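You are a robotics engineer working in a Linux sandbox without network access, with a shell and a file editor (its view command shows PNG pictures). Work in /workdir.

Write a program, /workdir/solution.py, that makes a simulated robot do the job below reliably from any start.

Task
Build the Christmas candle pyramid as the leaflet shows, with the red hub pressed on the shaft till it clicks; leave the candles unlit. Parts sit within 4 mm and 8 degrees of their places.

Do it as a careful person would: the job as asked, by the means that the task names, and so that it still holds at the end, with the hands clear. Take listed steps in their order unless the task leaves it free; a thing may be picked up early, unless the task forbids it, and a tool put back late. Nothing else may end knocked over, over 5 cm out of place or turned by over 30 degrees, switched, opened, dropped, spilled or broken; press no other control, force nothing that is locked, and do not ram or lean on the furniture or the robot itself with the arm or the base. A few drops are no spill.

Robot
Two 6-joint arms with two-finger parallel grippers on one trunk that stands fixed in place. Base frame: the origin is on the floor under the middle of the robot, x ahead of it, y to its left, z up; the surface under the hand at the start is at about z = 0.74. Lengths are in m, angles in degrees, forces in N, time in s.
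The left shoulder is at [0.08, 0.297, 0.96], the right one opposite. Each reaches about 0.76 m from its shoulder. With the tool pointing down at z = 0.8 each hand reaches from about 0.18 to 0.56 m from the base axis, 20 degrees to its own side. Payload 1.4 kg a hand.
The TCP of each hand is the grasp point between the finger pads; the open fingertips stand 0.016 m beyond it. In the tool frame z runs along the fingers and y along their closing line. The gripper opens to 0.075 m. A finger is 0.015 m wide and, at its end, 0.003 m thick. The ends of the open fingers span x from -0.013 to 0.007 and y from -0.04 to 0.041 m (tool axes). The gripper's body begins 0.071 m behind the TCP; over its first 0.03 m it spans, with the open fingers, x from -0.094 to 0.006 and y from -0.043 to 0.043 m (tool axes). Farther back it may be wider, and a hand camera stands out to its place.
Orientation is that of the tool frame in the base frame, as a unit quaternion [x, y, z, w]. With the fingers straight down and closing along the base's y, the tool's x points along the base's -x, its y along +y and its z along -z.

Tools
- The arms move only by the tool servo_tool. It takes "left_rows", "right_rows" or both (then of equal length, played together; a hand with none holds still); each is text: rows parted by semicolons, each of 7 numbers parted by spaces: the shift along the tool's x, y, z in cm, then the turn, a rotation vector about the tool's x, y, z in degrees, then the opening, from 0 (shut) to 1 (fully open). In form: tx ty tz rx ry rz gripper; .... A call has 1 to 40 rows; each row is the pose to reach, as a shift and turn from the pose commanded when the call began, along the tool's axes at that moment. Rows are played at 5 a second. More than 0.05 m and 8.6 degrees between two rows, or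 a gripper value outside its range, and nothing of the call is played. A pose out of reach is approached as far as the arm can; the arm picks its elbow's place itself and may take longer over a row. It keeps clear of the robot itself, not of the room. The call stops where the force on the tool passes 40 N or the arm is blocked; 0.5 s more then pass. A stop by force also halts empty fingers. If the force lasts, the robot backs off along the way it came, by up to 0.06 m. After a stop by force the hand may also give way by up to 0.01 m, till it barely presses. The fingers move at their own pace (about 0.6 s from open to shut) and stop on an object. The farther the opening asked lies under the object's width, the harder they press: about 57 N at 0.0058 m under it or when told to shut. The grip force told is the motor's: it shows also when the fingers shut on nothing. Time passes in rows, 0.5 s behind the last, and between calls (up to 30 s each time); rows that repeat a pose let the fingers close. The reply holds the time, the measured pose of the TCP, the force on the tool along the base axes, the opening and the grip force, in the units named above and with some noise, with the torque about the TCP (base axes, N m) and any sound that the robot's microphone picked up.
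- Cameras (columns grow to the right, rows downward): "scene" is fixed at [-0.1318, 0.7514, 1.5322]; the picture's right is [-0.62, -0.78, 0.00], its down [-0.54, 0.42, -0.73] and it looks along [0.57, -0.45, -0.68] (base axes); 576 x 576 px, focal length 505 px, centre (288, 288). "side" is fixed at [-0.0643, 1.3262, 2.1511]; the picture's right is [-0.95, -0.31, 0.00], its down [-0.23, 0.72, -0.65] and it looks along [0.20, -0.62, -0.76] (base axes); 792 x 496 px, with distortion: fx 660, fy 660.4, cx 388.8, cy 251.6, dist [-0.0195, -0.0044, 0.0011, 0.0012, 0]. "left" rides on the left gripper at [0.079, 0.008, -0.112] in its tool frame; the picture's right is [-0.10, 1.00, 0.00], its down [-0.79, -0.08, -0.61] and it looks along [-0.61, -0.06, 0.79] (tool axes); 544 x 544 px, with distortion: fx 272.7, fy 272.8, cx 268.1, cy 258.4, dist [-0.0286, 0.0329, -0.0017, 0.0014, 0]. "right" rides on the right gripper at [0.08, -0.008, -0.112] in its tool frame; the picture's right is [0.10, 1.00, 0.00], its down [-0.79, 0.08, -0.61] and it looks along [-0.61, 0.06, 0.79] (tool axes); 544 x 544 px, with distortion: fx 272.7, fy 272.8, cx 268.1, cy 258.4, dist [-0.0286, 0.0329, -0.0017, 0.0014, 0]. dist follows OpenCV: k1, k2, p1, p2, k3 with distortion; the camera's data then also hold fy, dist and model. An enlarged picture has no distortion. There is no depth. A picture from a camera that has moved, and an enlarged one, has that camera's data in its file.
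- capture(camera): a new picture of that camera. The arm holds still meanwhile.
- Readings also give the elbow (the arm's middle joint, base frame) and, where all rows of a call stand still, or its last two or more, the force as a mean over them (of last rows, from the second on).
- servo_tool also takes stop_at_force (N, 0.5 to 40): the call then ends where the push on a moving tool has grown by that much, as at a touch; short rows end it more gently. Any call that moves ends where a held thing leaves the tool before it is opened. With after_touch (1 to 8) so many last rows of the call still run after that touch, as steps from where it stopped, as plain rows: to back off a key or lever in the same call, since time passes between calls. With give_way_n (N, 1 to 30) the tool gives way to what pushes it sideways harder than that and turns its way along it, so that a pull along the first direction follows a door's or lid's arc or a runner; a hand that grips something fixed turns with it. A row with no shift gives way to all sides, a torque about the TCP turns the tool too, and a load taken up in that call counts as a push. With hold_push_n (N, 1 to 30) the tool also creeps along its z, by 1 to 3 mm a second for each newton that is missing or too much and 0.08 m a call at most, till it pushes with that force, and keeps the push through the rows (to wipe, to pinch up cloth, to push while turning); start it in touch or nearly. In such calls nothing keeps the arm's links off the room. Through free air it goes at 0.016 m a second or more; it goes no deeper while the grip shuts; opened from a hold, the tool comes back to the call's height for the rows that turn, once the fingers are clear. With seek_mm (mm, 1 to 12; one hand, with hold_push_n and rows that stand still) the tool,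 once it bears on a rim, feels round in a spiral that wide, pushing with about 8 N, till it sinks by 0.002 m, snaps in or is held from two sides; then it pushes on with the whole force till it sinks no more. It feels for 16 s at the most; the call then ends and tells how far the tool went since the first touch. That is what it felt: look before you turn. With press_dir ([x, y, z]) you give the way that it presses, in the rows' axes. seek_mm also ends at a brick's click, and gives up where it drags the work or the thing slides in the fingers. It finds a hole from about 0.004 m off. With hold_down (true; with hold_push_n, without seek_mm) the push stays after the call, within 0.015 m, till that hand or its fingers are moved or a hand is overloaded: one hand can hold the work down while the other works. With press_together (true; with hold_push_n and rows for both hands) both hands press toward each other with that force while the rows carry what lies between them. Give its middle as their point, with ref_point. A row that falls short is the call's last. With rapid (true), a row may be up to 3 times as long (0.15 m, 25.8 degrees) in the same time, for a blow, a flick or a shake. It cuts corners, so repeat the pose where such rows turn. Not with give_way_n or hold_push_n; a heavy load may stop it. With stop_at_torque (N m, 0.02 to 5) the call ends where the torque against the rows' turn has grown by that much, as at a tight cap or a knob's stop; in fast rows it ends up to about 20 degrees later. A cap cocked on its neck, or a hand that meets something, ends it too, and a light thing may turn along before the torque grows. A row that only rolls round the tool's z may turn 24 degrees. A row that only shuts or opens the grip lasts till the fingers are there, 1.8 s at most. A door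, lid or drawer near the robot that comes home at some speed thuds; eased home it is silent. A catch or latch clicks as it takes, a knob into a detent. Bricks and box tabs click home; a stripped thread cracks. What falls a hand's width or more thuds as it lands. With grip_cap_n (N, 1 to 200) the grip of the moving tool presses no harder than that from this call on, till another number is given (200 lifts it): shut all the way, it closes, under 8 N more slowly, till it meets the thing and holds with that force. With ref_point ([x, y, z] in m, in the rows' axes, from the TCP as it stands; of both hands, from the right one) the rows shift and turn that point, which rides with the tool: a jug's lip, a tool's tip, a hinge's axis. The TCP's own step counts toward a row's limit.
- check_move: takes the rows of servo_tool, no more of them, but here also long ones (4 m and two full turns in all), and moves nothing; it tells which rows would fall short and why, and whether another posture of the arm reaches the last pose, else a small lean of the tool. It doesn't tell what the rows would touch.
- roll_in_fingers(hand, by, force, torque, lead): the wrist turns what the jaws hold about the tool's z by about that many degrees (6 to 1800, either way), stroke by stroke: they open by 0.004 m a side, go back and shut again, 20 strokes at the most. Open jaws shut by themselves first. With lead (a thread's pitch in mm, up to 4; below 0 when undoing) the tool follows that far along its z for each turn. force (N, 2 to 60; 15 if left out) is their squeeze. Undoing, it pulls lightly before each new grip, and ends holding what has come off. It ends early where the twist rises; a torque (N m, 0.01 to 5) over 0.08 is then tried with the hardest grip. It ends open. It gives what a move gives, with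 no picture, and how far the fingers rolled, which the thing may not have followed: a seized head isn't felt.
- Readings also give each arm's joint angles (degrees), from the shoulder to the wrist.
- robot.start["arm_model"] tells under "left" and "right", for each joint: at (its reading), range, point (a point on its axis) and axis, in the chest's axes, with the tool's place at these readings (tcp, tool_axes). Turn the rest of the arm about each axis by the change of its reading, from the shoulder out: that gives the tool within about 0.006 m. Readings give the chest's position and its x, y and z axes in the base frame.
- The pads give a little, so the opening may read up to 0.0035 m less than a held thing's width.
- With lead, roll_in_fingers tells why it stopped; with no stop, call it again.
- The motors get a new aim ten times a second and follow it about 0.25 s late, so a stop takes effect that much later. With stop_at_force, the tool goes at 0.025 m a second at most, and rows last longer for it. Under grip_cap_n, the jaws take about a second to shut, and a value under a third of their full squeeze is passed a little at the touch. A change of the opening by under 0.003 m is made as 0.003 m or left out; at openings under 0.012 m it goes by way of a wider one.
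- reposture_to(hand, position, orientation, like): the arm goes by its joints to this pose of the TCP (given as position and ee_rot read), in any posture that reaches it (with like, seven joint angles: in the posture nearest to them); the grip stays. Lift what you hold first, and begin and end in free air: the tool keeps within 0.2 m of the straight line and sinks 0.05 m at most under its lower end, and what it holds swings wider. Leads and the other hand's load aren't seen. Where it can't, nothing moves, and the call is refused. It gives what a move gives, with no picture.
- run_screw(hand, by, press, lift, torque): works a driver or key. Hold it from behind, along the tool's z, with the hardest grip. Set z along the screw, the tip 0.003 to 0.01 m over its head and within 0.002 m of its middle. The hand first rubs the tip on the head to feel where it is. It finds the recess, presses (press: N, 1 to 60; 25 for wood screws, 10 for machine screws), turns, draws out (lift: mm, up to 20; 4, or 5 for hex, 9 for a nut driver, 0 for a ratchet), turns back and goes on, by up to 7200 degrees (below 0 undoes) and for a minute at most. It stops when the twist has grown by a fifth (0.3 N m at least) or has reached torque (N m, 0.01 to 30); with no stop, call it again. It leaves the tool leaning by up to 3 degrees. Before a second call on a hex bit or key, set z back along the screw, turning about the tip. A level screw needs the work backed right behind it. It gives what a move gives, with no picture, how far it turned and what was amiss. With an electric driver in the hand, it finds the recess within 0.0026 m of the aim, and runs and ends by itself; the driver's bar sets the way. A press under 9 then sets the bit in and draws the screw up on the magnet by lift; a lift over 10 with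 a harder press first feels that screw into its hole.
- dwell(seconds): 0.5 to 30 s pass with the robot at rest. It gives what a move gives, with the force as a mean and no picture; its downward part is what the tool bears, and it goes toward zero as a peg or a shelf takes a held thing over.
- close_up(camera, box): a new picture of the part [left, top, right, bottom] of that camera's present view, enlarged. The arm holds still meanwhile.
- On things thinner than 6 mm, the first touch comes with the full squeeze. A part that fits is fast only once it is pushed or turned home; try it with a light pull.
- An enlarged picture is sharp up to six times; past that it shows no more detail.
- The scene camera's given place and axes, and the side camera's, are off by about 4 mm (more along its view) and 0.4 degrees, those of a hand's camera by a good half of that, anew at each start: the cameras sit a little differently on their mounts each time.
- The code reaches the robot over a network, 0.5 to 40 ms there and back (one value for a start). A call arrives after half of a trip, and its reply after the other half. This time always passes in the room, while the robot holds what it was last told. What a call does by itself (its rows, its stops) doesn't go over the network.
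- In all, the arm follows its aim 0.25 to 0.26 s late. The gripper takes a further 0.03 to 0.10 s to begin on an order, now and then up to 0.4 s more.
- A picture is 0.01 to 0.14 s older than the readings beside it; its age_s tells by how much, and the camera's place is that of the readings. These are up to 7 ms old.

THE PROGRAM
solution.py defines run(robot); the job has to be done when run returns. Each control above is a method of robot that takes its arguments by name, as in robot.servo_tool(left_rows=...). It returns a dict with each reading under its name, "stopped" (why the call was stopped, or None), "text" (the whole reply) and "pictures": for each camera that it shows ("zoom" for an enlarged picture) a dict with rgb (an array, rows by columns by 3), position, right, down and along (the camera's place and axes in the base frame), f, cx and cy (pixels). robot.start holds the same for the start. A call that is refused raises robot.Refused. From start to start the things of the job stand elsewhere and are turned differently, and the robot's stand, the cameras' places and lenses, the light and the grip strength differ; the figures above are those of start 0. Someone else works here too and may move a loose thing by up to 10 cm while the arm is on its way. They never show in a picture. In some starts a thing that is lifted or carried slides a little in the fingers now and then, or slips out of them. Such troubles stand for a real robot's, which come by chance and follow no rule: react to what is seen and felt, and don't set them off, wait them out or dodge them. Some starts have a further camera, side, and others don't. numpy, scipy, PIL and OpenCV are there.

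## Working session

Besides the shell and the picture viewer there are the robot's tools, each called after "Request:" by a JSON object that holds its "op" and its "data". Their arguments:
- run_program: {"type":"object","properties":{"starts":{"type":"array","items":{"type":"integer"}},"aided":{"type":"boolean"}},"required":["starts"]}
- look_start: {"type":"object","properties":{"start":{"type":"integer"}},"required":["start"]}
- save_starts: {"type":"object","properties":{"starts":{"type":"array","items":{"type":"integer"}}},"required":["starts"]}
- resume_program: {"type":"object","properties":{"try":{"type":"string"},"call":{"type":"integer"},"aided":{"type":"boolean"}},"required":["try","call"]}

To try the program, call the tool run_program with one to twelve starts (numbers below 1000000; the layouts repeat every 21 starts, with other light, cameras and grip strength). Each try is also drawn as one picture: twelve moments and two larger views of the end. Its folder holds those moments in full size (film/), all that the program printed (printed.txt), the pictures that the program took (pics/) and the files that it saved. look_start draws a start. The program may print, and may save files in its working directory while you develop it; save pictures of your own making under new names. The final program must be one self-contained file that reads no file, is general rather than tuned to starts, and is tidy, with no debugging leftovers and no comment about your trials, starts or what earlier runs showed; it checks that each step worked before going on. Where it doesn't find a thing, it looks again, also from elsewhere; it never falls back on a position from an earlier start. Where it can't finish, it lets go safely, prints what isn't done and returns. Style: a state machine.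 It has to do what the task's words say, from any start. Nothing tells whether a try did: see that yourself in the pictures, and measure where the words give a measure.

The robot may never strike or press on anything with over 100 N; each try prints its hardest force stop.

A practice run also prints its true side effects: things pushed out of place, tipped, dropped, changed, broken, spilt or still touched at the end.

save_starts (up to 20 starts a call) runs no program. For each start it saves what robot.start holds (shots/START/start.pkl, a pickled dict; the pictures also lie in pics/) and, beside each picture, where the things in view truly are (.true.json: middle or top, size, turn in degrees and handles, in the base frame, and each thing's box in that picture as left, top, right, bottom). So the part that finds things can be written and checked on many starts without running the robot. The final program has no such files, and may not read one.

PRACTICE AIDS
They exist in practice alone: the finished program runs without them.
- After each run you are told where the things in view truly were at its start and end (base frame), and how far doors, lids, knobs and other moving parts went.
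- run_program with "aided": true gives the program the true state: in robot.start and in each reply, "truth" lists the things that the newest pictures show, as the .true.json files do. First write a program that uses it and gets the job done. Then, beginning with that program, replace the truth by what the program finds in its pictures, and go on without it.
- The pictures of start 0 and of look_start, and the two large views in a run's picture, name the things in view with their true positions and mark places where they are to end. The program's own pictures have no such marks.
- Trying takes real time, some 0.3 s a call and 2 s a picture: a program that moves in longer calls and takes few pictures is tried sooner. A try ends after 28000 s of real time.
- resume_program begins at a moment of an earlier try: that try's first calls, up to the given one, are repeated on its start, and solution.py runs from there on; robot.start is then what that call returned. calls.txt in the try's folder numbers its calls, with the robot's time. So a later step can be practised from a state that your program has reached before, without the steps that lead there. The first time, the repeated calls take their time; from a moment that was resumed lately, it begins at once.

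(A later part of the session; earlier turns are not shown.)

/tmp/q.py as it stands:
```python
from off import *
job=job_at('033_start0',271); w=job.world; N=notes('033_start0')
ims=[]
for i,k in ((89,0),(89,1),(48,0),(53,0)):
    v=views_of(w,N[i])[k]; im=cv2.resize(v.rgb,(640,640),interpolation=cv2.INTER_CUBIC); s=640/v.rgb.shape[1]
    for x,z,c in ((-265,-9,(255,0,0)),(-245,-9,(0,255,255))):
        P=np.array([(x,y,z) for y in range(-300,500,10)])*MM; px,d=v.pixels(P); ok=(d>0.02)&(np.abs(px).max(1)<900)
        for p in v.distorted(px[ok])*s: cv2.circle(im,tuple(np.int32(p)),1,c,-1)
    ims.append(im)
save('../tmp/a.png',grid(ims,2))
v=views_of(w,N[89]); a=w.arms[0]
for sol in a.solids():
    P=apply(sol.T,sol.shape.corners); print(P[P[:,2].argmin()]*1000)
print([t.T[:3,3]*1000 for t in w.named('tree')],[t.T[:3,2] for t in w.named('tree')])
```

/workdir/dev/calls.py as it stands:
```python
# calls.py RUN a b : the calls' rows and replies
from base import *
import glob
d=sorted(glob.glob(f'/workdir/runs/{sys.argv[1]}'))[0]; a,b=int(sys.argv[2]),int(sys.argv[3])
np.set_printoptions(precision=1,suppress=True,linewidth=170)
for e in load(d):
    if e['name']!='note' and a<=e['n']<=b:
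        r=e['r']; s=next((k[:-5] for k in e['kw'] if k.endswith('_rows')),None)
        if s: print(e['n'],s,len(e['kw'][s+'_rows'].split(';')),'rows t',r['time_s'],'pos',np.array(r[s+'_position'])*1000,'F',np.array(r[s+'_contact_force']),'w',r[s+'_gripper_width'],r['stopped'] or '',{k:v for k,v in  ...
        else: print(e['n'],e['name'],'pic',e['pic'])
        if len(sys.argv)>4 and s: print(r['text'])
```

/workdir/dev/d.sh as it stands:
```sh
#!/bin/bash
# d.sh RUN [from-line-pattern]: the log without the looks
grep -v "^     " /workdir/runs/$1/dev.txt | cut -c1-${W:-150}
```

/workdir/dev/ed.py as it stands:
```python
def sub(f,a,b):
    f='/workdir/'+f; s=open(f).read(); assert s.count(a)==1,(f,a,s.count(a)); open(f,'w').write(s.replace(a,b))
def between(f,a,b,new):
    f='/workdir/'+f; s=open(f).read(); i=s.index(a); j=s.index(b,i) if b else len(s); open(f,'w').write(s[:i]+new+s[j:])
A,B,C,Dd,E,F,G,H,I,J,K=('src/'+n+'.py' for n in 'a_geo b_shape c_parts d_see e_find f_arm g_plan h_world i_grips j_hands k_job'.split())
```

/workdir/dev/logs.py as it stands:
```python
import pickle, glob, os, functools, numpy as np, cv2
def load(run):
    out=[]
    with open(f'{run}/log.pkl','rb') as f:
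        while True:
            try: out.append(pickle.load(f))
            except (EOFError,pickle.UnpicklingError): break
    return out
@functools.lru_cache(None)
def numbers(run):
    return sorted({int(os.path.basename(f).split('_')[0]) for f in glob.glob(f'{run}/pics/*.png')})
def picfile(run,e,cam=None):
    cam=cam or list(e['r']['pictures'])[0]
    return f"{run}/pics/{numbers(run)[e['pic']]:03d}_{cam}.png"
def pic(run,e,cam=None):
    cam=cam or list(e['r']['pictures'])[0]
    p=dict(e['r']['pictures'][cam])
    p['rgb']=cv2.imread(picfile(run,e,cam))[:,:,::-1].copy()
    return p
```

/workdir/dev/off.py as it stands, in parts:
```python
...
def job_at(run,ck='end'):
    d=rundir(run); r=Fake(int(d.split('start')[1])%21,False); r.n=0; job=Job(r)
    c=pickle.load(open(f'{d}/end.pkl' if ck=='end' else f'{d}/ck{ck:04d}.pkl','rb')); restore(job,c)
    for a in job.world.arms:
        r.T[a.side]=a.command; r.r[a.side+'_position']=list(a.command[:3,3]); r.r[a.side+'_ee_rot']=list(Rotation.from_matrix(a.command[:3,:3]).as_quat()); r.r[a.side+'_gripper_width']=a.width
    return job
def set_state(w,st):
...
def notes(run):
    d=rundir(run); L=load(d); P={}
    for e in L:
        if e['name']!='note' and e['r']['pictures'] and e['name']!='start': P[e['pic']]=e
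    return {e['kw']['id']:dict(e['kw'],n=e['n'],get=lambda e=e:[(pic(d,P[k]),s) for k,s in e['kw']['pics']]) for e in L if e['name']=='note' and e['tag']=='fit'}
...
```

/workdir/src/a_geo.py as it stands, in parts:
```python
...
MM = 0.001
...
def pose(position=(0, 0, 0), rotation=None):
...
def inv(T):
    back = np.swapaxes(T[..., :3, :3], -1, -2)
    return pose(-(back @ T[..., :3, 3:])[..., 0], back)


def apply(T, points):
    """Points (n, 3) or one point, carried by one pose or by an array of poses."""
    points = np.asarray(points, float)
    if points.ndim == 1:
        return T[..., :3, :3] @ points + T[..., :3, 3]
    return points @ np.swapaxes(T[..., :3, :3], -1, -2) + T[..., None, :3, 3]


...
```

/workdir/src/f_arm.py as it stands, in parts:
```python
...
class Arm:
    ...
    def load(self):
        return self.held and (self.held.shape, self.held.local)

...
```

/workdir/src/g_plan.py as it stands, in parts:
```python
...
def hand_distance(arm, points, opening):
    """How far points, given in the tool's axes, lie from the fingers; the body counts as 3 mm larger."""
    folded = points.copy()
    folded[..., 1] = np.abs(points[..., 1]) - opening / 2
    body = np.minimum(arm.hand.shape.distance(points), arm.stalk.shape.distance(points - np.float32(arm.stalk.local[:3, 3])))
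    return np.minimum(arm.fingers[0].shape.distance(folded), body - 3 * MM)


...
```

```bash
cd /workdir/dev; echo $PYTHONPATH; cp /tmp/q.py q.py; python3 q.py
```

```text
[-308.37  389.43  -37.14]
[-336.86  355.08   55.12]
[-335.81  343.87  -38.04]
[-309.81  388.09  -39.09]
[array([-198.45,  274.61,   23.7 ]), array([ 32.55, -11.72,  21.67])] [array([-0.75,  0.45, -0.48]), array([-0.  , -0.01,  1.  ])]
```

View /workdir/tmp/a.png

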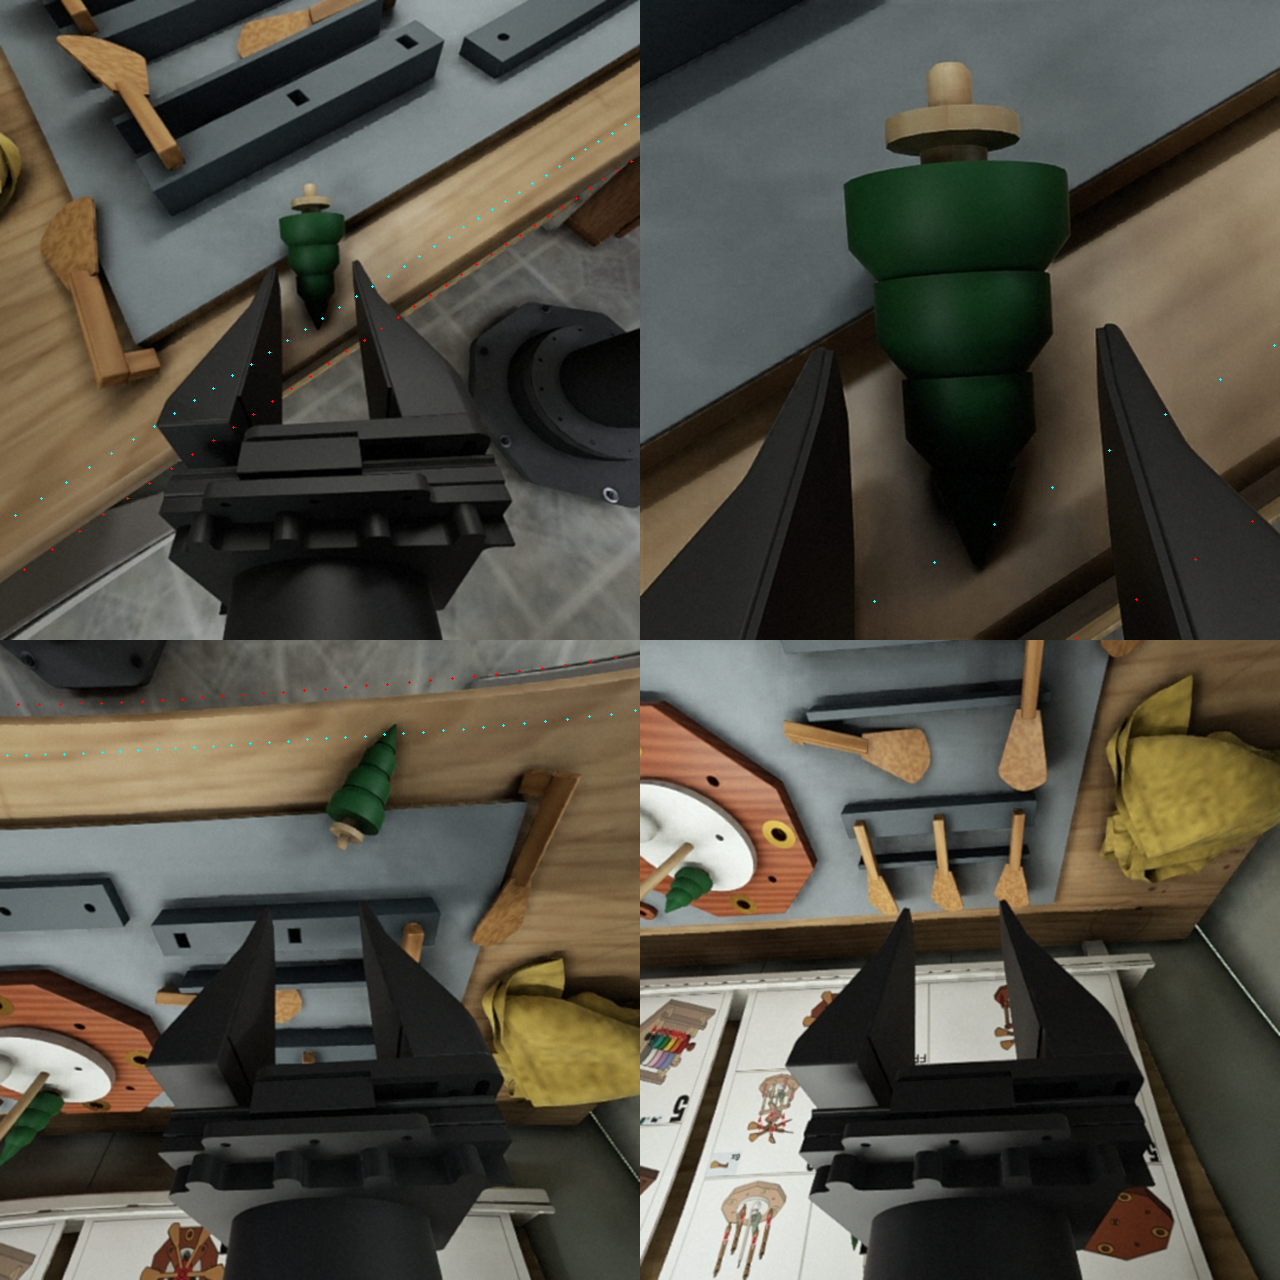

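```bash
cd /workdir/dev; cat > q.py <<'P'
from off import *
job=job_at('033_start0',271); w=job.world; N=notes('033_start0')
for i in (78,83,89):
  set_state(w,N[i]['after']); a=w.arms[0]
  print([round(hand_distance(a,apply(inv(a.hand.T),np.array([(x,y,z) for y in range(-300,500,1)])*MM),a.width).min()*1000,1) for x,z in ((-260,-9),(-265,-9),(-260,-4),(-255,-4))])
P
python3 q.py; cd ..; W=200 dev/d.sh 033_start12 | awk '/== choose call 94/{p=1} p' | head -n 44; cd dev; python3 calls.py 033_start12 993 997 1 | grep -v "^left_[wcg]\|^right_[wcg]\|chest\|mean" | cut -c1-400 | head -n 40
```

```text
[np.float32(0.1), np.float32(-1.1), np.float32(-3.9), np.float32(-2.7)]
[np.float32(0.1), np.float32(-1.1), np.float32(-3.9), np.float32(-2.7)]
[np.float32(0.1), np.float32(-1.8), np.float32(-3.9), np.float32(-2.7)]
== choose call 946 cpu 142
== plan call 946 cpu 142
   route paddle 6.5 [('left', 75, array([45., -5., 20.])), ('right', 61, array([ 3., -0., 20.])), ('left', 47, array([37.,  0., 19.]))] turn 0 9.7s
== take call 946 cpu 149
   grasp miss [0.49 1.37 0.87] [ 0.06 -1.51  1.7 ]
   width 10.0 12.454502723353606
   twin [5.67 5.64]
== plan call 958 cpu 150
   route paddle 8.5 [('left', 91, array([46., -4., 18.])), ('right', 44, array([ 4., -1., 21.])), ('left', 15, array([34.,  1., 23.]))] turn 0 5.7s
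== hand_over call 958 cpu 154
   twin [5.2 4.7]
   grasp miss [ 1.16 -0.45  1.03] [ 0.28 -0.2   1.8 ]
   width 11.0 12.454502723353606
   twin [3.37 2.53]
== plan call 974 cpu 155
   route paddle 10.5 [('right', 44, array([-2., -1., 23.])), ('left', 15, array([36.,  0., 19.]))] turn 0 0.7s
== hand_over call 974 cpu 155
   twin [4.68 3.59]
!! trouble NoWay('no free way') 
== recover call 977 cpu 158
   regain 0.94 [ 1.17 -2.    5.11 -3.64  1.57 -6.94]
== plan call 983 cpu 159
   route paddle 9.3 [('right', 41, array([ 4.,  0., 22.])), ('left', 30, array([36.,  0., 19.]))] turn 0 1.0s
== hand_over call 983 cpu 159
   twin [5.94 5.19]
!! trouble NoWay('no free way') 
== recover call 987 cpu 162
   regain 0.94 [-0.58  0.44  0.58  0.17  0.22  0.61]
== plan call 993 cpu 163
   route paddle 9.2 [('right', 41, array([ 4.,  0., 21.])), ('left', 30, array([36.,  0., 19.]))] turn 0 0.5s
== hand_over call 993 cpu 164
   twin [6.04 4.86]
   grasp miss [ 2.46  0.35 -0.73] [ 1.33 -7.81 -1.6 ]
   grasp miss [ 1.22 -0.46  0.09] [ 1.74 -7.12 -1.5 ]
   width 12.8 13.464750568396887
!! trouble Stopped('the arm has fallen short') 
== recover call 1011 cpu 167
!! trouble Stopped('the arm has fallen short') 
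== recover call 1013 cpu 167
!! trouble Stopped('the arm has fallen short') 
== recover call 1015 cpu 167
!! trouble Stopped('the arm has fallen short') 
== recover call 1017 cpu 167
!! trouble Stopped('the arm has fallen short') 
993 close_up pic 611
994 left 22 rows t 1039.3 pos [ 246.   376.6 1021.3] F [ 1.8 -0.6  1. ] w 0.021  
time_s: 1039.3
left_position: [0.246, 0.3766, 1.0213]
left_ee_rot: [-0.016, 0.996, -0.01, 0.086]
left_joint angles: [-21.9, -13.7, 0.0, 106.3, 78.6, 85.4, -19.8]
left_elbow: [0.0201, 0.284, 1.216]
right_position: [0.4143, -0.0582, 0.9222]
right_ee_rot: [0.01, 0.984, -0.078, 0.162]
right_joint angles: [38.0, 35.1, 0.0, 71.3, 64.4, 108.7, 37.7]
right_elbow: [0.1951, -0.194, 1.1761]
left joints allow a turn about the tool's z of: [100.0, -150.0]
995 right 1 rows t 1040.2 pos [416.1 -57.6 921.8] F [-5.  -4.6 -2. ] w 0.0089  
time_s: 1040.2
left_position: [0.246, 0.3766, 1.0212]
left_ee_rot: [-0.016, 0.996, -0.01, 0.086]
left_joint angles: [-21.9, -13.7, 0.0, 106.3, 78.6, 85.4, -19.8]
left_elbow: [0.0209, 0.2842, 1.2162]
right_position: [0.4161, -0.0576, 0.9218]
right_ee_rot: [0.011, 0.983, -0.078, 0.166]
right_joint angles: [38.0, 35.2, 0.0, 71.2, 63.9, 108.9, 37.7]
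right_elbow: [0.1959, -0.1939, 1.1759]
right joints allow a turn about the tool's z of: [80.0, -160.0]
996 capture pic 612
997 close_up pic 613
```

```bash
cd /workdir; W=170 dev/d.sh 033_start19 | awk '/== choose call 4[0-9][0-9]/{p=1} p' | grep -v "^   at" | head -n 70
```

```text
== choose call 403 cpu 80
== plan call 403 cpu 80
   route cross 7.2 [('right', 54, array([-2.,  2., 24.]))] turn 0 0.1s
== take call 403 cpu 80
   grasp miss [0.96 0.04 0.94] [-4.58 -2.37  1.25]
   width 27.7 27.400000000000002
== plan call 415 cpu 80
   route cross 12.1 [] turn 0 0.0s
== put call 415 cpu 80
   put right lean 54 [ -1.3   22.07 132.84] 12.1
   eyes 2 [array([ 0.61,  0.75, -0.26]), array([ 0.66, -0.52, -0.54])] 0.2762540446412364
   final [-1.03 -0.34 -0.03  0.07  0.1   0.05] at [  1.02   0.37 133.03]
== verify call 456 cpu 83
== choose call 456 cpu 83
== plan call 456 cpu 83
   route candle 9.4 [('right', 48, array([-0., -0., 56.]))] turn -75 8.0s
== steer call 456 cpu 89
   stroke base base right lean 27 at [  -2.76 -100.69   27.17] -75 [0. 0. 0.] share 0.75 9.0
   grasp near [ 0.29 -1.48  0.28] [0.27 0.81 1.6 ]
   grasp miss [-2.15 -0.17  1.99] [-7.87 -2.93  1.31]
   width 10.9 8.0
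   lag [ 3.04  7.45 -0.  ] [-4.28 -7.47  0.47]
   lag [ 3.92  4.43 -0.  ] [-5.1  -8.28  2.56]
   lag [ 3.92  4.43 -0.  ] [-5.1  -8.28  2.56]
   steered -55.004265545361264 [-5.9  -5.88 -0.  ] [-5.24 -4.38  1.15]
!! trouble NoWay('out of reach') 
== recover call 472 cpu 89
== survey call 473 cpu 89
   confirm base 0.91/1244 [ 2.66  2.39 -0.08 -0.02 -0.    0.08]
   confirm candle 0.90/155 [ 0.13 -0.22 -0.29  0.    0.01  0.  ]
   confirm candle 0.92/136 [ 0.67  0.68 -1.   -0.01 -0.   -0.01]
   confirm candle 0.88/161 [ 0.04 -0.19  0.39 -0.01 -0.    0.  ]
   confirm candle 0.87/126 [ 0.16  0.28 -0.5  -0.01 -0.01  0.01]
   confirm hub 0.93/708 [-0.01 -0.33 -0.61  0.    0.01 -0.05]
   confirm paddle 0.94/457 [ 0.18 -0.62 -0.03 -0.79  0.14  0.17]
   confirm paddle 0.92/359 [-0.1   0.14 -0.65 -0.79  0.24  0.79]
   confirm paddle 0.91/304 [ 0.39 -0.23 -0.37  1.24 -2.29  1.34]
   confirm paddle 0.84/363 [ 0.38 -0.02 -0.82  0.45 -1.39  0.14]
   confirm paddle 0.93/515 [ 0.02  0.   -0.02  0.24 -0.05 -0.03]
   confirm paddle 0.84/227 [ 0.4   0.19 -0.17  0.63 -0.13 -0.12]
   confirm pillar 0.83/211 [ 0.14  0.19 -0.02 -0.02 -0.01 -0.04]
   confirm pillar 0.68/88 [ 0.5  -0.09  0.14  0.01  0.   -0.03]
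   confirm pillar 0.79/299 [ 0.5   0.06 -0.26  0.02 -0.04  0.01]
   confirm pillar 0.78/274 [ 0.37 -0.06 -0.62  0.06 -0.01  0.17]
   confirm cross 0.86/780 [-0.31 -0.35 -0.26  0.02  0.01 -0.04]
   rotor 0.72 1.729072294464634
   confirm turntable 0.85/557 [ 0.25  0.04  0.06 -0.01  0.01 -0.02]
   confirm tree 0.74/237 [-0.78  0.02 -0.17  0.   -0.    0.04]
   confirm tree 0.68/233 [ 0.03  0.12 -0.2  -0.    0.01  0.04]
   confirm snowman 0.54/269 [-0.56 -0.82  0.5   0.    0.    0.01]
   confirm snowman 0.60/266 [  -0.3    -0.89    0.61    0.24   -0.09 -164.04]
== choose call 511 cpu 97
== plan call 511 cpu 97
   facing 0.6 0.0 yaw 156
   facing 4.1 0.0 yaw 150
   route snowman 0.0 [] turn 0 0.5s
!! trouble NoWay('no grip brings the snowman to its place') 
== recover call 518 cpu 98
== survey call 519 cpu 98
   confirm base 0.96/1405 [ 0.18 -0.05 -0.28  0.02  0.04 -0.03]
   confirm candle 0.93/150 [ 0.15  0.01 -0.43  0.   -0.   -0.  ]
   confirm candle 0.90/140 [ 0.25  0.02 -0.35 -0.   -0.02  0.  ]
   confirm candle 0.91/162 [ 0.27  0.04 -0.32  0.   -0.02 -0.01]
   confirm candle 0.88/144 [ 0.13  0.03 -0.35 -0.   -0.01  0.  ]
   confirm hub 0.90/638 [-0.03 -0.17 -0.31  0.    0.01  0.03]
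   confirm snowman 0.57/214 [ 0.05  0.2   0.32  0.01  0.   -0.04]
   confirm paddle 0.92/353 [ 0.07  0.35 -0.08  0.25  0.13 -0.17]
   confirm paddle 0.93/394 [-0.21 -0.09  0.35  0.14  0.57  0.27]
   confirm paddle 0.90/233 [-0.34  0.07  0.23  0.03  0.25  0.03]
   confirm paddle 0.89/467 [ 0.01 -0.05  0.62  0.41  0.45  0.22]
```

```bash
cd /workdir/dev; cat > q.py <<'P'
from base import *
import glob
for d in sorted(glob.glob('/workdir/runs/033*')):
  last=None
  for e in load(d):
    if e['name']!='note' and 'out of reach' in e['r']['text']:
        t=[l for l in e['r']['text'].split('\n') if 'out of reach' in l][0]
        if t[:70]!=last: print(d[-7:],e['n'],[(k,len(v.split(';'))) for k,v in e['kw'].items()],t[:420])
        last=t[:70]
P
python3 q.py; python3 calls.py 033_start12 1005 1013; W=170 ./d.sh 033_start2 | awk '/== verify call 9/{p=1} p' | head -n 22
```

```text
_start1 2010 [('left_rows', 11)] left hand out of reach, approached as far as the arm can: row 11 (row 11: the arm would meet the robot's body; short by 0.005 m and 2.0 degrees)
start12 1011 [('right_rows', 6)] right hand out of reach, approached as far as the arm can: row 5 (row 5: the arm would meet the other arm; short by 0.003 m and 0.0 degrees)
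start12 1013 [('right_rows', 6)] right hand out of reach, approached as far as the arm can: row 1 (row 1: the arm would meet the other arm; short by 0.006 m and 0.0 degrees)
_start2 98 [('left_rows', 16)] left hand out of reach, approached as far as the arm can: row 12 (row 12: the arm would meet the robot's body; short by 0.009 m and 3.0 degrees)
_start2 142 [('left_rows', 7)] left hand out of reach, approached as far as the arm can: row 6 (row 6: the arm would meet the robot's body; short by 0.027 m and 4.0 degrees)
_start7 1525 [('left_rows', 10)] left hand out of reach, approached as far as the arm can: row 3 (row 3: the arm would meet the other arm; short by 0.006 m and 0.0 degrees)
1005 close_up pic 617
1006 left 1 rows t 1056.4 pos [400.  -65.7 889.8] F [ 1.8 -7.1 -1.5] w 0.029  
1007 capture pic 618
1008 close_up pic 619
1009 left 2 rows t 1057.7 pos [399.6 -65.6 890. ] F [-1.   4.5  0.1] w 0.0128  
1010 right 2 rows t 1058.8 pos [416.  -57.8 921.2] F [2.7 3.2 1.1] w 0.0199  
1011 right 6 rows t 1060.3 pos [407.3 -52.4 945.3] F [ 0.9  0.7 -0.7] w 0.0199  
1012 dwell pic 619
1013 right 6 rows t 1062.5 pos [407.3 -52.3 945.4] F [ 0.  -0.5 -2.1] w 0.0199  
== verify call 96 cpu 54
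== choose call 96 cpu 54
== plan call 96 cpu 54
!! trouble Stopped('the arm has fallen short') 
== recover call 98 cpu 54
   settle left [-0.1  0.   0.   0.   0.   0. ] [ 0.2 -0.5  0.   0.   0.   0. ] 0.7000000000000028 None
   settle right [ 0.   0.  -0.1  0.   0.   0. ] [ 0.1   0.2   0.    0.11 -0.    0.01] 0.700000000000017 None
== survey call 103 cpu 54
   confirm base 0.93/1465 [-0.16 -0.06 -0.11 -0.02  0.04  0.01]
   confirm candle 0.93/115 [ 0.21 -0.28 -0.15 -0.   -0.   -0.  ]
   confirm candle 0.96/96 [ 0.35  0.18 -1.11  0.    0.02 -0.02]
   confirm candle 0.86/123 [ 0.36  0.52 -0.76  0.    0.01 -0.02]
   confirm candle 0.91/119 [ 0.34  1.04  0.51  0.   -0.   -0.  ]
   confirm pillar 0.84/413 [-0.13  0.07 -0.24  0.02 -0.   -0.05]
   confirm pillar 0.84/418 [ 0.12 -0.11 -0.56 -0.    0.02 -0.02]
   confirm pillar 0.87/345 [-0.09 -0.11 -0.03 -0.01 -0.01  0.04]
   confirm pillar 0.90/399 [ 0.1  -0.11 -0.37 -0.02  0.03  0.02]
   confirm tree 0.79/509 [ 0.1  -0.32  0.01 -0.01  0.    0.01]
   confirm tree 0.85/358 [ 0.19 -0.13 -0.04 -0.   -0.    0.01]
   confirm hub 0.94/693 [ 0.36 -0.26 -1.17 -0.01  0.01  0.16]
   confirm cross 0.94/843 [-0.3   0.18  0.32 -0.01  0.   -0.05]
   confirm snowman 0.79/212 [ 0.24 -0.08  0.49  0.    0.   -0.  ]
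```

```bash
cd /workdir; for a in "7 903" "7 209" "13 266" "10 531" "1 298"; do set -- $a; echo "--- $a"; W=130 dev/d.sh 033_start$1 | awk "/== put call $2 /{p=1} p" | head -n 17; done
```

```text
--- 7 903
== put call 903 cpu 140
   put right lean 44 [  3.76 -72.79   5.91] 12.6
   eyes 2 [array([ 0.19,  0.8 , -0.58]), array([ 0.55, -0.53, -0.64])] 0.2769251829651478
   at [ -3.75  -0.32 -17.7 ] [-2.41  1.29  0.  ] short [-2.5  -0.27 -1.53] [-7.44 -5.61 -0.52]
   at [-0.04 -2.64 -6.99] [-0.26  0.15  0.  ] short [-1.14 -1.42 -2.16] [-6.47 -4.88  0.5 ]
   at [-0.31 -2.45 -4.24] [-0.15  0.1   0.  ] short [-1.31 -1.37 -0.32] [1.18 0.33 0.62]
   at [-0.94 -0.44 -3.73] [ 0.03  0.06 -0.  ] short [-0.75 -0.15  0.57] [-2.94 -1.98 -0.55]
   at [-3.61 -2.45 -0.19] [-0.2   0.07  0.  ] short [-2.29 -2.67 -2.6 ] [-6.05 -5.27  0.01]
   at [-1.11 -0.55 -2.28] [ 0.23 -0.46 -0.  ] short [-0.93 -1.4   2.55] [ 4.83  3.24 -1.12]
   at [-1.   -1.22  0.69] [-0.13 -0.15  0.  ] short [-0.86 -0.65 -0.7 ] [3.96 3.32 2.86]
   at [-0.59  0.15 -2.98] [ 0.21 -0.36 -0.  ] short [-0.69 -0.74  2.65] [ 7.09  4.4  -0.59]
   at [-1.5  -3.4  -1.33] [-0.25  0.17  0.  ] short [-1.2  -2.26 -1.67] [-7.73 -5.82 -0.82]
   at [ 1.37 -1.18 -3.49] [ 0.31 -0.56 -0.  ] short [-0.14 -0.78  2.97] [7.05 5.3  0.01]
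   at [-4.72 -2.73 -0.04] [-0.26  0.13  0.  ] short [-2.9  -2.97 -0.1 ] [7.28 4.01 0.61]
   at [-2.19  0.33 -4.22] [ 0.43 -0.44 -0.  ] short [-1.21 -1.11  3.26] [ 8.36  5.74 -1.27]
   at [-1.55 -1.34 -4.19] [ 0.01 -0.1  -0.  ] short [-1.44 -1.4   3.71] [-1.96 -0.96 -0.73]
   at [-2.17 -4.6  -1.39] [-0.44  0.37  0.  ] short [-1.96 -2.6  -1.85] [-5.87 -4.57 -0.29]
--- 7 209
== put call 209 cpu 65
   put left lean 25 [ 25.96 -17.99  21.95] 12.7
   eyes 2 [array([-0.07, -0.11, -0.99]), array([ 0.09,  0.96, -0.28])] 0.33952972705892925
   at [  0.36  -1.9  -14.89] [ 0.7  -0.82  0.02] short [ 2.49 -1.07  1.88] [ 6.65 -4.59  0.32]
   at [ 1.61 -1.94 -6.1 ] [-0.17 -0.13 -0.  ] short [ 2.04 -0.2  -0.52] [ 1.71 -1.45  1.93]
   at [ 1.29 -0.14 -2.77] [-0.15 -0.19  0.  ] short [ 0.96 -0.27  0.9 ] [ 6.16 -4.19 -0.6 ]
   at [ 1.28 -2.31 -0.66] [0.17 0.7  0.  ] short [ 0.95 -2.05 -2.39] [ 4.57 -4.67  4.86]
   at [ 1.8  -2.76 -4.63] [-0.64 -0.39 -0.  ] short [ 1.67 -1.9  -0.01] [-4.09  2.56  0.24]
   at [ 2.32 -2.49 -1.3 ] [-0.4  -0.09 -0.  ] short [ 1.61 -1.59  3.09] [ 5.73 -3.61 -0.21]
   at [ 3.16 -1.79 -4.91] [-0.35 -0.48 -0.  ] short [ 1.87 -2.17  1.11] [-2.54  1.42 -0.64]
   at [-0.01 -2.44  3.73] [-0.81  0.42 -0.01] short [ 0.36 -1.99  1.12] [ 3.48 -0.87 -2.64]
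   at [ 1.49 -0.82  4.61] [0.13 0.96 0.01] short [ 1.6  -1.64  0.69] [-6.08  3.28  3.31]
   at [ 1.44 -0.87  4.69] [-0.98  0.87  0.02] short [ 1.85 -1.68  0.59] [ 3.31 -4.92  9.14]
   at [ 1.13 -1.03  4.52] [-1.19  0.49  0.03] short [ 2.13 -1.37  1.83] [ 0.43 -5.64 14.79]
   at [ 1.4   0.53 -4.34] [-0.62 -0.26  0.01] short [ 1.84 -0.36  0.5 ] [-3.28  2.09  0.15]
   at [ 0.65 -0.88  2.28] [-0.87 -0.16  0.01] short [ 0.95 -1.04 -0.6 ] [-7.98  4.93  0.28]
   at [ 1.12 -0.88  4.55] [ 0.39  0.81 -0.  ] short [ 1.82 -0.38  0.04] [ 0.77 -1.99  5.91]
--- 13 266
== put call 266 cpu 71
   put left lean 15 [-0.55 34.59 21.56] 12.0
   eyes 2 [array([ 0.04,  0.25, -0.97]), array([ 0.88, -0.25, -0.4 ])] 0.27578741281643043
   at [  0.77  -1.28 -13.05] [1.65 0.39 0.  ] short [-2.04 -1.3   1.31] [ 8.84 -1.36 -0.48]
   at [-2.51 -0.9  -7.81] [-0.1   0.09  0.  ] short [-2.79 -1.28 -2.04] [-9.98  0.72 -0.02]
   at [-0.11  0.54 -3.62] [-0.09 -0.2  -0.  ] short [-1.47 -0.83 -0.09] [ 5.15 -1.17  0.21]
   at [-2.72  1.97 -0.09] [0.12 0.46 0.  ] short [-2.6   0.06 -2.71] [-8.34  1.44  0.68]
   at [-0.03  0.38  0.29] [ 0.62 -0.51 -0.01] short [-0.96 -0.97  3.17] [ 9.81 -2.11 -1.28]
   at [-4.17 -1.05 -0.61] [-0.88  0.04  0.  ] short [-2.65 -0.96 -1.1 ] [-6.06  0.91 -0.61]
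   at [-0.67 -0.79 -3.72] [-1.02 -0.07  0.  ] short [-1.26 -1.45  2.06] [ 8.84 -1.46 -0.38]
   at [-3.91  0.5  -0.51] [ 0.19  0.31 -0.  ] short [-2.3  -0.09 -1.46] [-9.98  0.72  0.28]
   at [-1.04 -0.92 -2.63] [ 0.47 -0.49 -0.  ] short [-1.74 -1.43  2.47] [ 7.86 -1.12 -1.58]
   at [-4.82  0.33 -0.51] [-0.4  0.6 -0. ] short [-3.79 -1.03 -0.91] [ 7.19 -0.36  1.91]
   at [-0.96 -0.38 -4.29] [ 0.21 -0.14 -0.  ] short [-1.61 -1.06  1.93] [-0.42 -0.28  0.2 ]
   at [-4.46  0.73 -1.06] [0.45 0.76 0.  ] short [-2.58 -0.44 -2.17] [-6.64  1.35 -0.01]
   at [-3.45  0.55 -7.91] [0.26 0.19 0.  ] short [-3.12 -0.64 -1.16] [-5.31  1.77 -0.81]
   at [-0.07 -0.02 -3.21] [ 0.14 -0.44 -0.01] short [-1.21 -1.57  1.65] [-0.14  1.11 -0.01]
--- 10 531
== put call 531 cpu 108
   put left lean 15 [26.09 79.21  5.68] 12.9
   eyes 2 [array([ 0.09,  0.21, -0.97]), array([ 0.95, -0.08, -0.31])] 0.2753940672038154
   at [ -0.57   3.26 -15.43] [-0.61  0.98 -0.  ] short [ 0.11 -3.11 -1.02] [ 5.19 -0.26  0.63]
   at [ 0.96 -1.83 -5.8 ] [-0.1  -0.26  0.  ] short [-0.36 -2.52 -0.82] [-8.79  0.4  -0.54]
   at [ 0.04 -0.96  2.73] [ 0.19 -0.23  0.  ] short [-1.12 -1.7  -3.11] [-7.7   0.59  0.66]
   at [-0.21 -0.53  3.22] [ 0.46  0.2  -0.  ] short [ 0.78 -1.71 -6.45] [ 1.27  1.76 10.89]
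   at [-0.33 -0.1   3.28] [ 0.33  0.18 -0.  ] short [-0.3  -1.38 -2.32] [-6.41  3.75 11.75]
   at [-0.28  0.2   3.09] [ 0.56  0.15 -0.  ] short [-0.21 -1.82 -1.82] [ 3.75  2.87 17.6 ]
   at [-0.55 -1.66 -8.16] [-0.67  0.36  0.  ] short [-1.21 -1.05 -1.91] [-2.1   0.03  0.69]
   at [-0.12  2.92  0.96] [ 1.2  -0.04 -0.  ] short [-0.66 -0.33 -3.64] [-9.18  2.21  1.14]
   at [ 1.07 -0.76 -4.13] [ 0.    0.05 -0.  ] short [ 0.16 -1.97 -0.83] [ 1.89 -0.31  1.21]
   at [0.07 3.2  0.91] [ 0.63  0.13 -0.  ] short [-0.12  0.23 -3.57] [ 3.68 -0.63  2.62]
   at [ 0.11  0.73 -4.28] [ 0.06  0.14 -0.  ] short [-0.77 -1.07 -0.24] [-8.59  1.   -0.05]
   at [-0.2   0.65  0.95] [ 0.79 -0.05 -0.  ] short [-0.99 -1.22 -3.56] [5.9  1.56 4.92]
   at [-0.42  1.29  1.25] [ 0.73  0.5  -0.  ] short [ 0.43 -0.49 -7.27] [-1.22  2.89 11.78]
   at [ 0.51 -1.11 -4.39] [-0.26  0.02  0.  ] short [-0.66 -1.14 -1.6 ] [-7.29  0.98 -0.24]
--- 1 298
== put call 298 cpu 76
   put right lean 0 [-51.89 -51.84   7.87] 12.9
   eyes 2 [array([-0.25,  0.2 , -0.95]), array([ 0.42, -0.73, -0.54])] 0.2764115109205816
   at [ -0.87  -3.71 -18.28] [-0.72 -0.24  0.  ] short [-3.59 -3.21 -1.53] [-5.45 -4.74 -1.63]
   at [-2.85 -3.48 -5.87] [-0.69  0.04  0.  ] short [-2.88 -1.85 -0.69] [1.29 0.81 0.41]
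   at [-3.1  -2.54 -5.8 ] [-0.3   0.15  0.  ] short [-2.22 -2.35 -0.98] [-3.67 -3.33 -1.22]
   at [-2.62 -2.43 -4.97] [-0.32  0.01  0.  ] short [-2.9  -2.06 -0.56] [1.7  0.41 0.11]
   at [-2.24 -1.95 -0.59] [-0.5  -0.03  0.  ] short [-2.45 -1.14 -3.62] [-2.12 -2.89  3.69]
   at [-0.95 -0.85 -2.7 ] [-0.16 -0.2   0.  ] short [-2.09 -0.85  1.5 ] [4.67 4.13 0.72]
   at [-2.74 -2.84 -0.61] [-0.33  0.12  0.  ] short [-2.82 -1.33 -2.71] [-3.02 -1.3   2.88]
   at [-2.64 -1.91 -5.47] [-0.1   0.09  0.  ] short [-2.75 -1.81  0.02] [2.18 2.92 0.61]
   at [-2.93 -2.17 -5.13] [-0.16  0.12  0.  ] short [-2.69 -1.8   0.66] [2.98 2.52 0.21]
   at [-1.98 -1.36 -4.6 ] [-0.07 -0.01  0.  ] short [-2.26 -0.93  0.72] [3.87 4.12 0.41]
   at [-2.85 -1.98 -0.63] [-0.41  0.31  0.  ] short [-1.87 -1.31 -2.63] [-0.22 -0.49  2.6 ]
   at [-2.24 -1.62 -5.13] [-0.12  0.06  0.  ] short [-2.47 -1.36  0.64] [3.78 2.63 0.92]
   at [-2.02 -1.42 -5.37] [-0.11 -0.01  0.  ] short [-2.38 -0.49  1.07] [-2.08 -1.42 -1.11]
   at [-2.67 -2.32 -6.06] [-0.19  0.12  0.  ] short [-2.44 -1.08  0.36] [-2.38 -2.52 -0.61]
```

```bash
cd /workdir/dev; cat fr.py fr2.py logs.py; cd ..; W=130 dev/d.sh 033_start7 | awk "/== put call 903 /{p=1} p" | awk '/^!!/{n++} n<=1' | tail -n 22;  grep -c "^   at" runs/033_*/dev.txt
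```

```text
from base import *
import glob,pickle
np.set_printoptions(precision=2,suppress=True,linewidth=190)
def moves(d):
    L=load(d); out={'left':[],'right':[]}; cmd={s:read_pose(L[0]['r'],s) for s in out}; root={s:vec(.06,.3 if s=='left' else -.3,.96) for s in out}
    for e in L:
        if e['name']!='servo_tool': continue
        s=next(k[:-5] for k in e['kw'] if k.endswith('_rows')); r=e['r']
        rows=np.array([[float(v) for v in x.split()] for x in e['kw'][s+'_rows'].split(';')])
        P=cmd[s]@pose(rows[:,:3]/100,Rotation.from_rotvec(rows[:,3:6]*DEG).as_matrix())
        Q=arm_angles(root[s],np.concatenate([[cmd[s]],P]))[0]; read=arm_angles(root[s],read_pose(r,s))[0]
        if 'out of reach' in r['text']: break
        cmd[s]=read_pose(r,s) if r['stopped'] else P[-1]
        out[s].append(dict(n=e['n'],Q=Q,read=read,F=np.array(r[s+'_contact_force']),stop=bool(r['stopped']),w=r[s+'_gripper_width'],gf=r[s+'_grip_force']))
    return out
def grav(q):
    points,axes,T=arm_frames(np.zeros(3),q)
    weights=((points[...,2,:],4,1),(points[...,3,:],7,2),(apply(T,(-0.035,0,-0.11)),9,5))
    return sum((np.cross(at[...,None,:]-points,-EZ*weight)*axes).sum(-1)*(np.arange(6)<=last) for at,weight,last in weights)
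if __name__=='__main__':
  D={}
  for d in sorted(glob.glob('/workdir/runs/031_*')):
    M=moves(d); D[d]=M
    for s,m in M.items():
        print(d[-7:],s,len(m))
        e=np.array([x['Q'][-1]-x['read'] for x in m])/DEG; rd=np.array([x['read'] for x in m]); g=grav(rd)
        mv=np.diff(rd,axis=0,prepend=rd[:1])/DEG
        last=np.array([x['Q'][-1]-x['Q'][max(-3,-len(x['Q']))] for x in m])/DEG
        o=[]
        for j in range(6):
            i=(np.abs(last[:,j])>.5)&(np.abs(mv[:,j])>.3)&(np.sign(last[:,j])==np.sign(mv[:,j]))
            if i.sum()<8: o.append('-'); continue
            X=np.c_[np.ones(i.sum()),g[i,j],np.sign(last[i,j])]; y=e[i,j]; w=np.ones(len(y))
            for _ in range(8): c=np.linalg.lstsq(X*w[:,None],y*w,rcond=None)[0]; r=y-X@c; w=1/np.sqrt(1+(r/(2*np.median(np.abs(r))+1e-3))**2)
            o.append('c%5.2f g%5.2f f%5.2f sd%4.2f'%(*c,1.48*np.median(np.abs(r))))
        print('   ',' | '.join(o))
  pickle.dump(D,open('/workdir/tmp/moves.pkl','wb'))
from fr import *
D=pickle.load(open('/workdir/tmp/moves.pkl','rb'))
for k in ('7','9'):
  M=D['/workdir/runs/031_start'+k]; print(k,'stops',[x['n'] for s in M for x in M[s] if x['stop']])
  for s,m in M.items():
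    root=vec(.06,.3 if s=='left' else -.3,.96)
    n=np.array([x['n'] for x in m]); A=arm_frames(root,np.array([x['Q'][-1] for x in m]))[2]; B=arm_frames(root,np.array([x['read'] for x in m]))[2]
    d=np.array([gap(b,a) for a,b in zip(A,B)])/vec(MM,MM,MM,DEG,DEG,DEG)
    for a in range(0,n.max(),150):
        i=(n>=a)&(n<a+150)
        if i.sum()>3: print(s,a,i.sum(),np.median(d[i],0),d[i].std(0)[:3])
import pickle, glob, os, functools, numpy as np, cv2
def load(run):
    out=[]
    with open(f'{run}/log.pkl','rb') as f:
        while True:
            try: out.append(pickle.load(f))
            except (EOFError,pickle.UnpicklingError): break
    return out
@functools.lru_cache(None)
def numbers(run):
    return sorted({int(os.path.basename(f).split('_')[0]) for f in glob.glob(f'{run}/pics/*.png')})
def picfile(run,e,cam=None):
    cam=cam or list(e['r']['pictures'])[0]
    return f"{run}/pics/{numbers(run)[e['pic']]:03d}_{cam}.png"
def pic(run,e,cam=None):
    cam=cam or list(e['r']['pictures'])[0]
    p=dict(e['r']['pictures'][cam])
    p['rgb']=cv2.imread(picfile(run,e,cam))[:,:,::-1].copy()
    return p
== plan call 1003 cpu 145
   route candle 12.5 [] turn 0 0.0s
== put call 1003 cpu 145
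   put right lean 41 [  4.23 -72.78   5.86] 12.5
   eyes 2 [array([ 0.04,  0.79, -0.61]), array([ 0.55, -0.53, -0.64])] 0.2779183117456903
   at [ -1.8   -2.64 -15.92] [ 0.11  0.14 -0.  ] short [-2.06 -2.27 -1.51] [-8.94 -6.06  0.76]
   at [-0.11 -1.53 -2.47] [ 0.39 -0.17 -0.  ] short [-1.39 -1.2   2.12] [-5.31 -2.65 -1.28]
   at [-4.06 -3.37  0.04] [-0.37  0.24  0.  ] short [-3.59 -2.96 -1.61] [5.84 4.47 2.29]
   at [-0.01 -0.42 -2.24] [ 0.1  -0.54 -0.  ] short [-0.98 -0.73  3.16] [ 7.26  5.61 -1.09]
   at [-2.98 -3.69 -1.55] [-0.11  0.32  0.  ] short [-2.3  -2.41 -1.6 ] [-7.17 -4.51 -0.61]
   at [-0.41 -1.06 -4.71] [ 0.36 -0.34 -0.  ] short [-1.18 -1.31  1.88] [ 7.    4.4  -1.29]
   at [-3.36 -2.3  -1.82] [-0.27  0.21  0.  ] short [-2.01 -1.89 -1.4 ] [-6.45 -5.19 -0.4 ]
   at [-1.4  -0.76 -3.93] [ 0.19 -0.42 -0.  ] short [-1.51 -1.69  2.85] [7.24 5.71 0.21]
   at [-3.73 -3.12  0.02] [-0.34  0.22  0.  ] short [-2.64 -3.27 -0.36] [8.01 6.33 1.22]
   at [-0.34 -0.95 -2.97] [ 0.1  -0.41 -0.  ] short [-1.1  -1.55  4.22] [ 7.68  4.82 -0.78]
   at [-2.57 -3.63 -1.76] [-0.27  0.21  0.  ] short [-2.03 -2.74 -1.58] [-8.08 -4.23 -0.42]
   at [ 0.17 -0.55 -4.6 ] [ 0.22 -0.48 -0.  ] short [-0.17 -1.29  2.29] [ 8.73  6.65 -0.77]
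   at [-3.74 -1.43 -1.78] [-0.18  0.33  0.  ] short [-1.9  -2.12 -1.78] [-6.97 -4.7  -0.1 ]
   at [-1.26  0.29 -4.46] [ 0.29 -0.32 -0.  ] short [-0.78 -1.18  2.63] [ 3.14  2.79 -1.35]
   at [-4.49 -2.92  0.04] [-0.19  0.2   0.  ] short [-3.59 -2.93 -0.11] [8.13 5.33 1.62]
   at [-1.18 -0.68 -4.6 ] [ 0.19 -0.33 -0.  ] short [-0.62 -2.28  2.43] [ 6.55  5.99 -0.8 ]
   at [-3.21 -4.64 -0.02] [-0.42  0.41  0.  ] short [-2.08 -3.58 -0.51] [ 3.13  2.69 -0.35]
runs/033_start0/dev.txt:14
runs/033_start1/dev.txt:186
runs/033_start10/dev.txt:129
runs/033_start12/dev.txt:99
runs/033_start13/dev.txt:189
runs/033_start19/dev.txt:47
runs/033_start2/dev.txt:84
runs/033_start3/dev.txt:135
runs/033_start4/dev.txt:156
runs/033_start5/dev.txt:90
runs/033_start7/dev.txt:255
runs/033_start9/dev.txt:83
```

```bash
cd /workdir/dev; python3 - <<'P'
from ed import *
sub('dev/fr.py',"        if e['name']!='servo_tool': continue","        if e['name']=='reposture_to': cmd[e['kw']['hand']]=pose(e['kw']['position'],Rotation.from_quat(e['kw']['orientation']).as_matrix()); bad=False\n        if e['name']!='servo_tool': continue")
sub('dev/fr.py',"        if 'out of reach' in r['text']: break\n","        if 'out of reach' in r['text']: continue\n")
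sub('dev/fr.py',"031_*","033_*")
sub('dev/fr.py',"print(d[-7:],s,len(m))","print(d[-2:],s[0],end='')")
sub('dev/fr.py',"'c%5.2f g%5.2f f%5.2f sd%4.2f'","'%5.2f %5.2f %5.2f %4.2f'")
P
python3 fr.py
```

```text
t0 l    -0.02  0.00  0.04 0.12 |  0.02 -0.01  0.12 0.13 | -0.08  0.01  0.10 0.22 | -0.05  0.19  0.26 0.23 |  0.03 -0.36  0.26 0.15 | -0.00 -2.06  0.35 0.16
t0 r    -0.02  0.00  0.00 0.10 |  0.14 -0.02  0.18 0.18 |  0.05 -0.03  0.10 0.23 |  0.03  0.09  0.17 0.23 |  0.03 -0.41  0.28 0.12 |  0.05  0.45  0.31 0.17
t1 l     0.07  0.00  0.06 0.21 |  0.11 -0.01  0.17 0.29 | -0.29  0.05  0.13 0.35 |  0.11 -0.17  0.25 0.38 | -0.04 -0.28  0.24 0.18 | -0.04  1.69  0.30 0.33
t1 r     0.02  0.00  0.04 0.14 | -0.05  0.01  0.14 0.22 |  0.26 -0.07  0.09 0.32 |  0.01 -0.07  0.22 0.31 | -0.02  0.02  0.25 0.19 | -0.01 -0.96  0.28 0.23
10 l     0.00  0.00  0.03 0.09 |  0.01 -0.01  0.18 0.20 |  0.09 -0.00  0.09 0.27 | -0.11  0.07  0.27 0.31 | -0.01 -0.23  0.31 0.17 | -0.02  1.05  0.31 0.21
10 r    -0.06  0.00  0.03 0.11 |  0.05 -0.01  0.17 0.16 |  0.83 -0.19  0.09 0.30 | -0.19  0.14  0.33 0.32 | -0.00 -0.52  0.22 0.23 |  0.00 -0.12  0.33 0.18
12 l    -0.04  0.00  0.01 0.12 |  0.10  0.02  0.13 0.23 | -0.07 -0.10  0.12 0.37 |  0.21  0.00  0.23 0.36 |  0.04 -0.13  0.27 0.19 | -0.13 -2.80  0.32 0.17
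12 r    -0.11  0.00  0.05 0.13 |  0.09  0.00  0.17 0.30 |  0.28 -0.10  0.08 0.41 |  0.21 -0.12  0.18 0.30 | -0.02  0.15  0.28 0.14 |  0.03 -1.79  0.26 0.22
13 l     0.00  0.00  0.08 0.16 | -0.54  0.08  0.20 0.41 |  0.68 -0.21  0.06 0.70 |  0.15  0.13  0.22 0.54 | -0.11 -0.54  0.22 0.20 | -0.12  1.59  0.24 0.30
13 r    -0.08  0.00  0.04 0.11 |  0.05 -0.02  0.20 0.20 | -0.09  0.03  0.12 0.38 |  0.18 -0.51  0.15 0.36 |  0.02 -0.49  0.29 0.15 | -0.09 -0.34  0.26 0.24
19 l    -0.00  0.00  0.09 0.18 |  0.19 -0.02  0.15 0.25 |  0.17 -0.06  0.07 0.41 |  0.06 -0.17  0.30 0.34 |  0.02 -0.11  0.25 0.17 |  0.04 -0.02  0.37 0.22
19 r    -0.13  0.00  0.03 0.17 |  0.15 -0.02  0.18 0.27 |  0.62 -0.17  0.17 0.27 |  0.00  0.04  0.21 0.35 |  0.06  0.35  0.26 0.14 |  0.02  1.94  0.39 0.24
t2 l     0.05  0.00  0.03 0.15 |  0.10 -0.02  0.18 0.24 |  0.26 -0.05  0.13 0.33 | -0.02 -0.18  0.26 0.30 | -0.02 -0.61  0.30 0.16 | -0.08 -0.04  0.26 0.21
t2 r    -0.04  0.00  0.04 0.12 |  0.06 -0.00  0.10 0.18 |  0.77 -0.19  0.06 0.30 | -0.03 -0.17  0.23 0.25 | -0.01 -0.32  0.25 0.12 |  0.04  2.65  0.30 0.21
t3 l     0.03  0.00  0.06 0.15 |  0.12 -0.00  0.20 0.28 | -0.34  0.03  0.12 0.46 |  0.14 -0.09  0.30 0.37 | -0.01 -0.61  0.29 0.14 | -0.03  3.29  0.35 0.23
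t3 r    -0.03  0.00  0.01 0.19 |  0.29 -0.03  0.24 0.34 |  0.54 -0.17  0.17 0.50 | -0.11  0.27  0.28 0.40 |  0.06 -0.44  0.22 0.16 |  0.05 -2.25  0.30 0.21
t4 l     0.01  0.00  0.04 0.14 |  0.07 -0.01  0.16 0.24 |  0.09 -0.06  0.13 0.37 |  0.07  0.29  0.21 0.27 | -0.02 -0.21  0.25 0.17 |  0.02 -0.55  0.29 0.19
t4 r    -0.07  0.00  0.04 0.15 |  0.28 -0.05  0.19 0.25 | -0.07  0.03  0.09 0.36 | -0.01 -0.12  0.22 0.33 |  0.06 -0.23  0.23 0.16 |  0.04  0.14  0.26 0.20
t5 l     0.01  0.00  0.05 0.17 |  0.09  0.00  0.13 0.22 | -0.31  0.05  0.07 0.30 |  0.03  0.04  0.21 0.29 | -0.02 -0.10  0.24 0.20 |  0.02 -7.40  0.32 0.20
t5 r     0.00  0.00  0.03 0.16 |  0.13 -0.02  0.17 0.22 | -0.19  0.04  0.08 0.28 |  0.04 -0.21  0.20 0.25 |  0.02 -0.53  0.29 0.17 |  0.00 -0.45  0.37 0.23
t7 l    -0.00  0.00  0.04 0.12 |  0.03 -0.00  0.20 0.21 |  0.13 -0.05  0.13 0.31 |  0.06 -0.06  0.25 0.32 | -0.05 -0.13  0.23 0.18 | -0.01  3.97  0.32 0.18
t7 r    -0.08  0.00  0.04 0.15 |  0.18 -0.04  0.23 0.28 | -0.38  0.12  0.07 0.38 | -0.03 -0.19  0.25 0.31 |  0.04 -0.68  0.24 0.12 |  0.06 -1.77  0.31 0.19
t9 l     0.04  0.00  0.05 0.18 |  0.13 -0.01  0.14 0.22 | -0.34  0.06  0.11 0.27 |  0.05  0.04  0.23 0.29 | -0.03 -0.50  0.25 0.17 | -0.02 -4.17  0.33 0.23
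t9 r    -0.06  0.00  0.01 0.14 |  0.12 -0.02  0.16 0.16 |  0.43 -0.12  0.08 0.26 |  0.02  0.01  0.28 0.33 | -0.01 -0.59  0.24 0.15 |  0.06 -1.28  0.25 0.20
```

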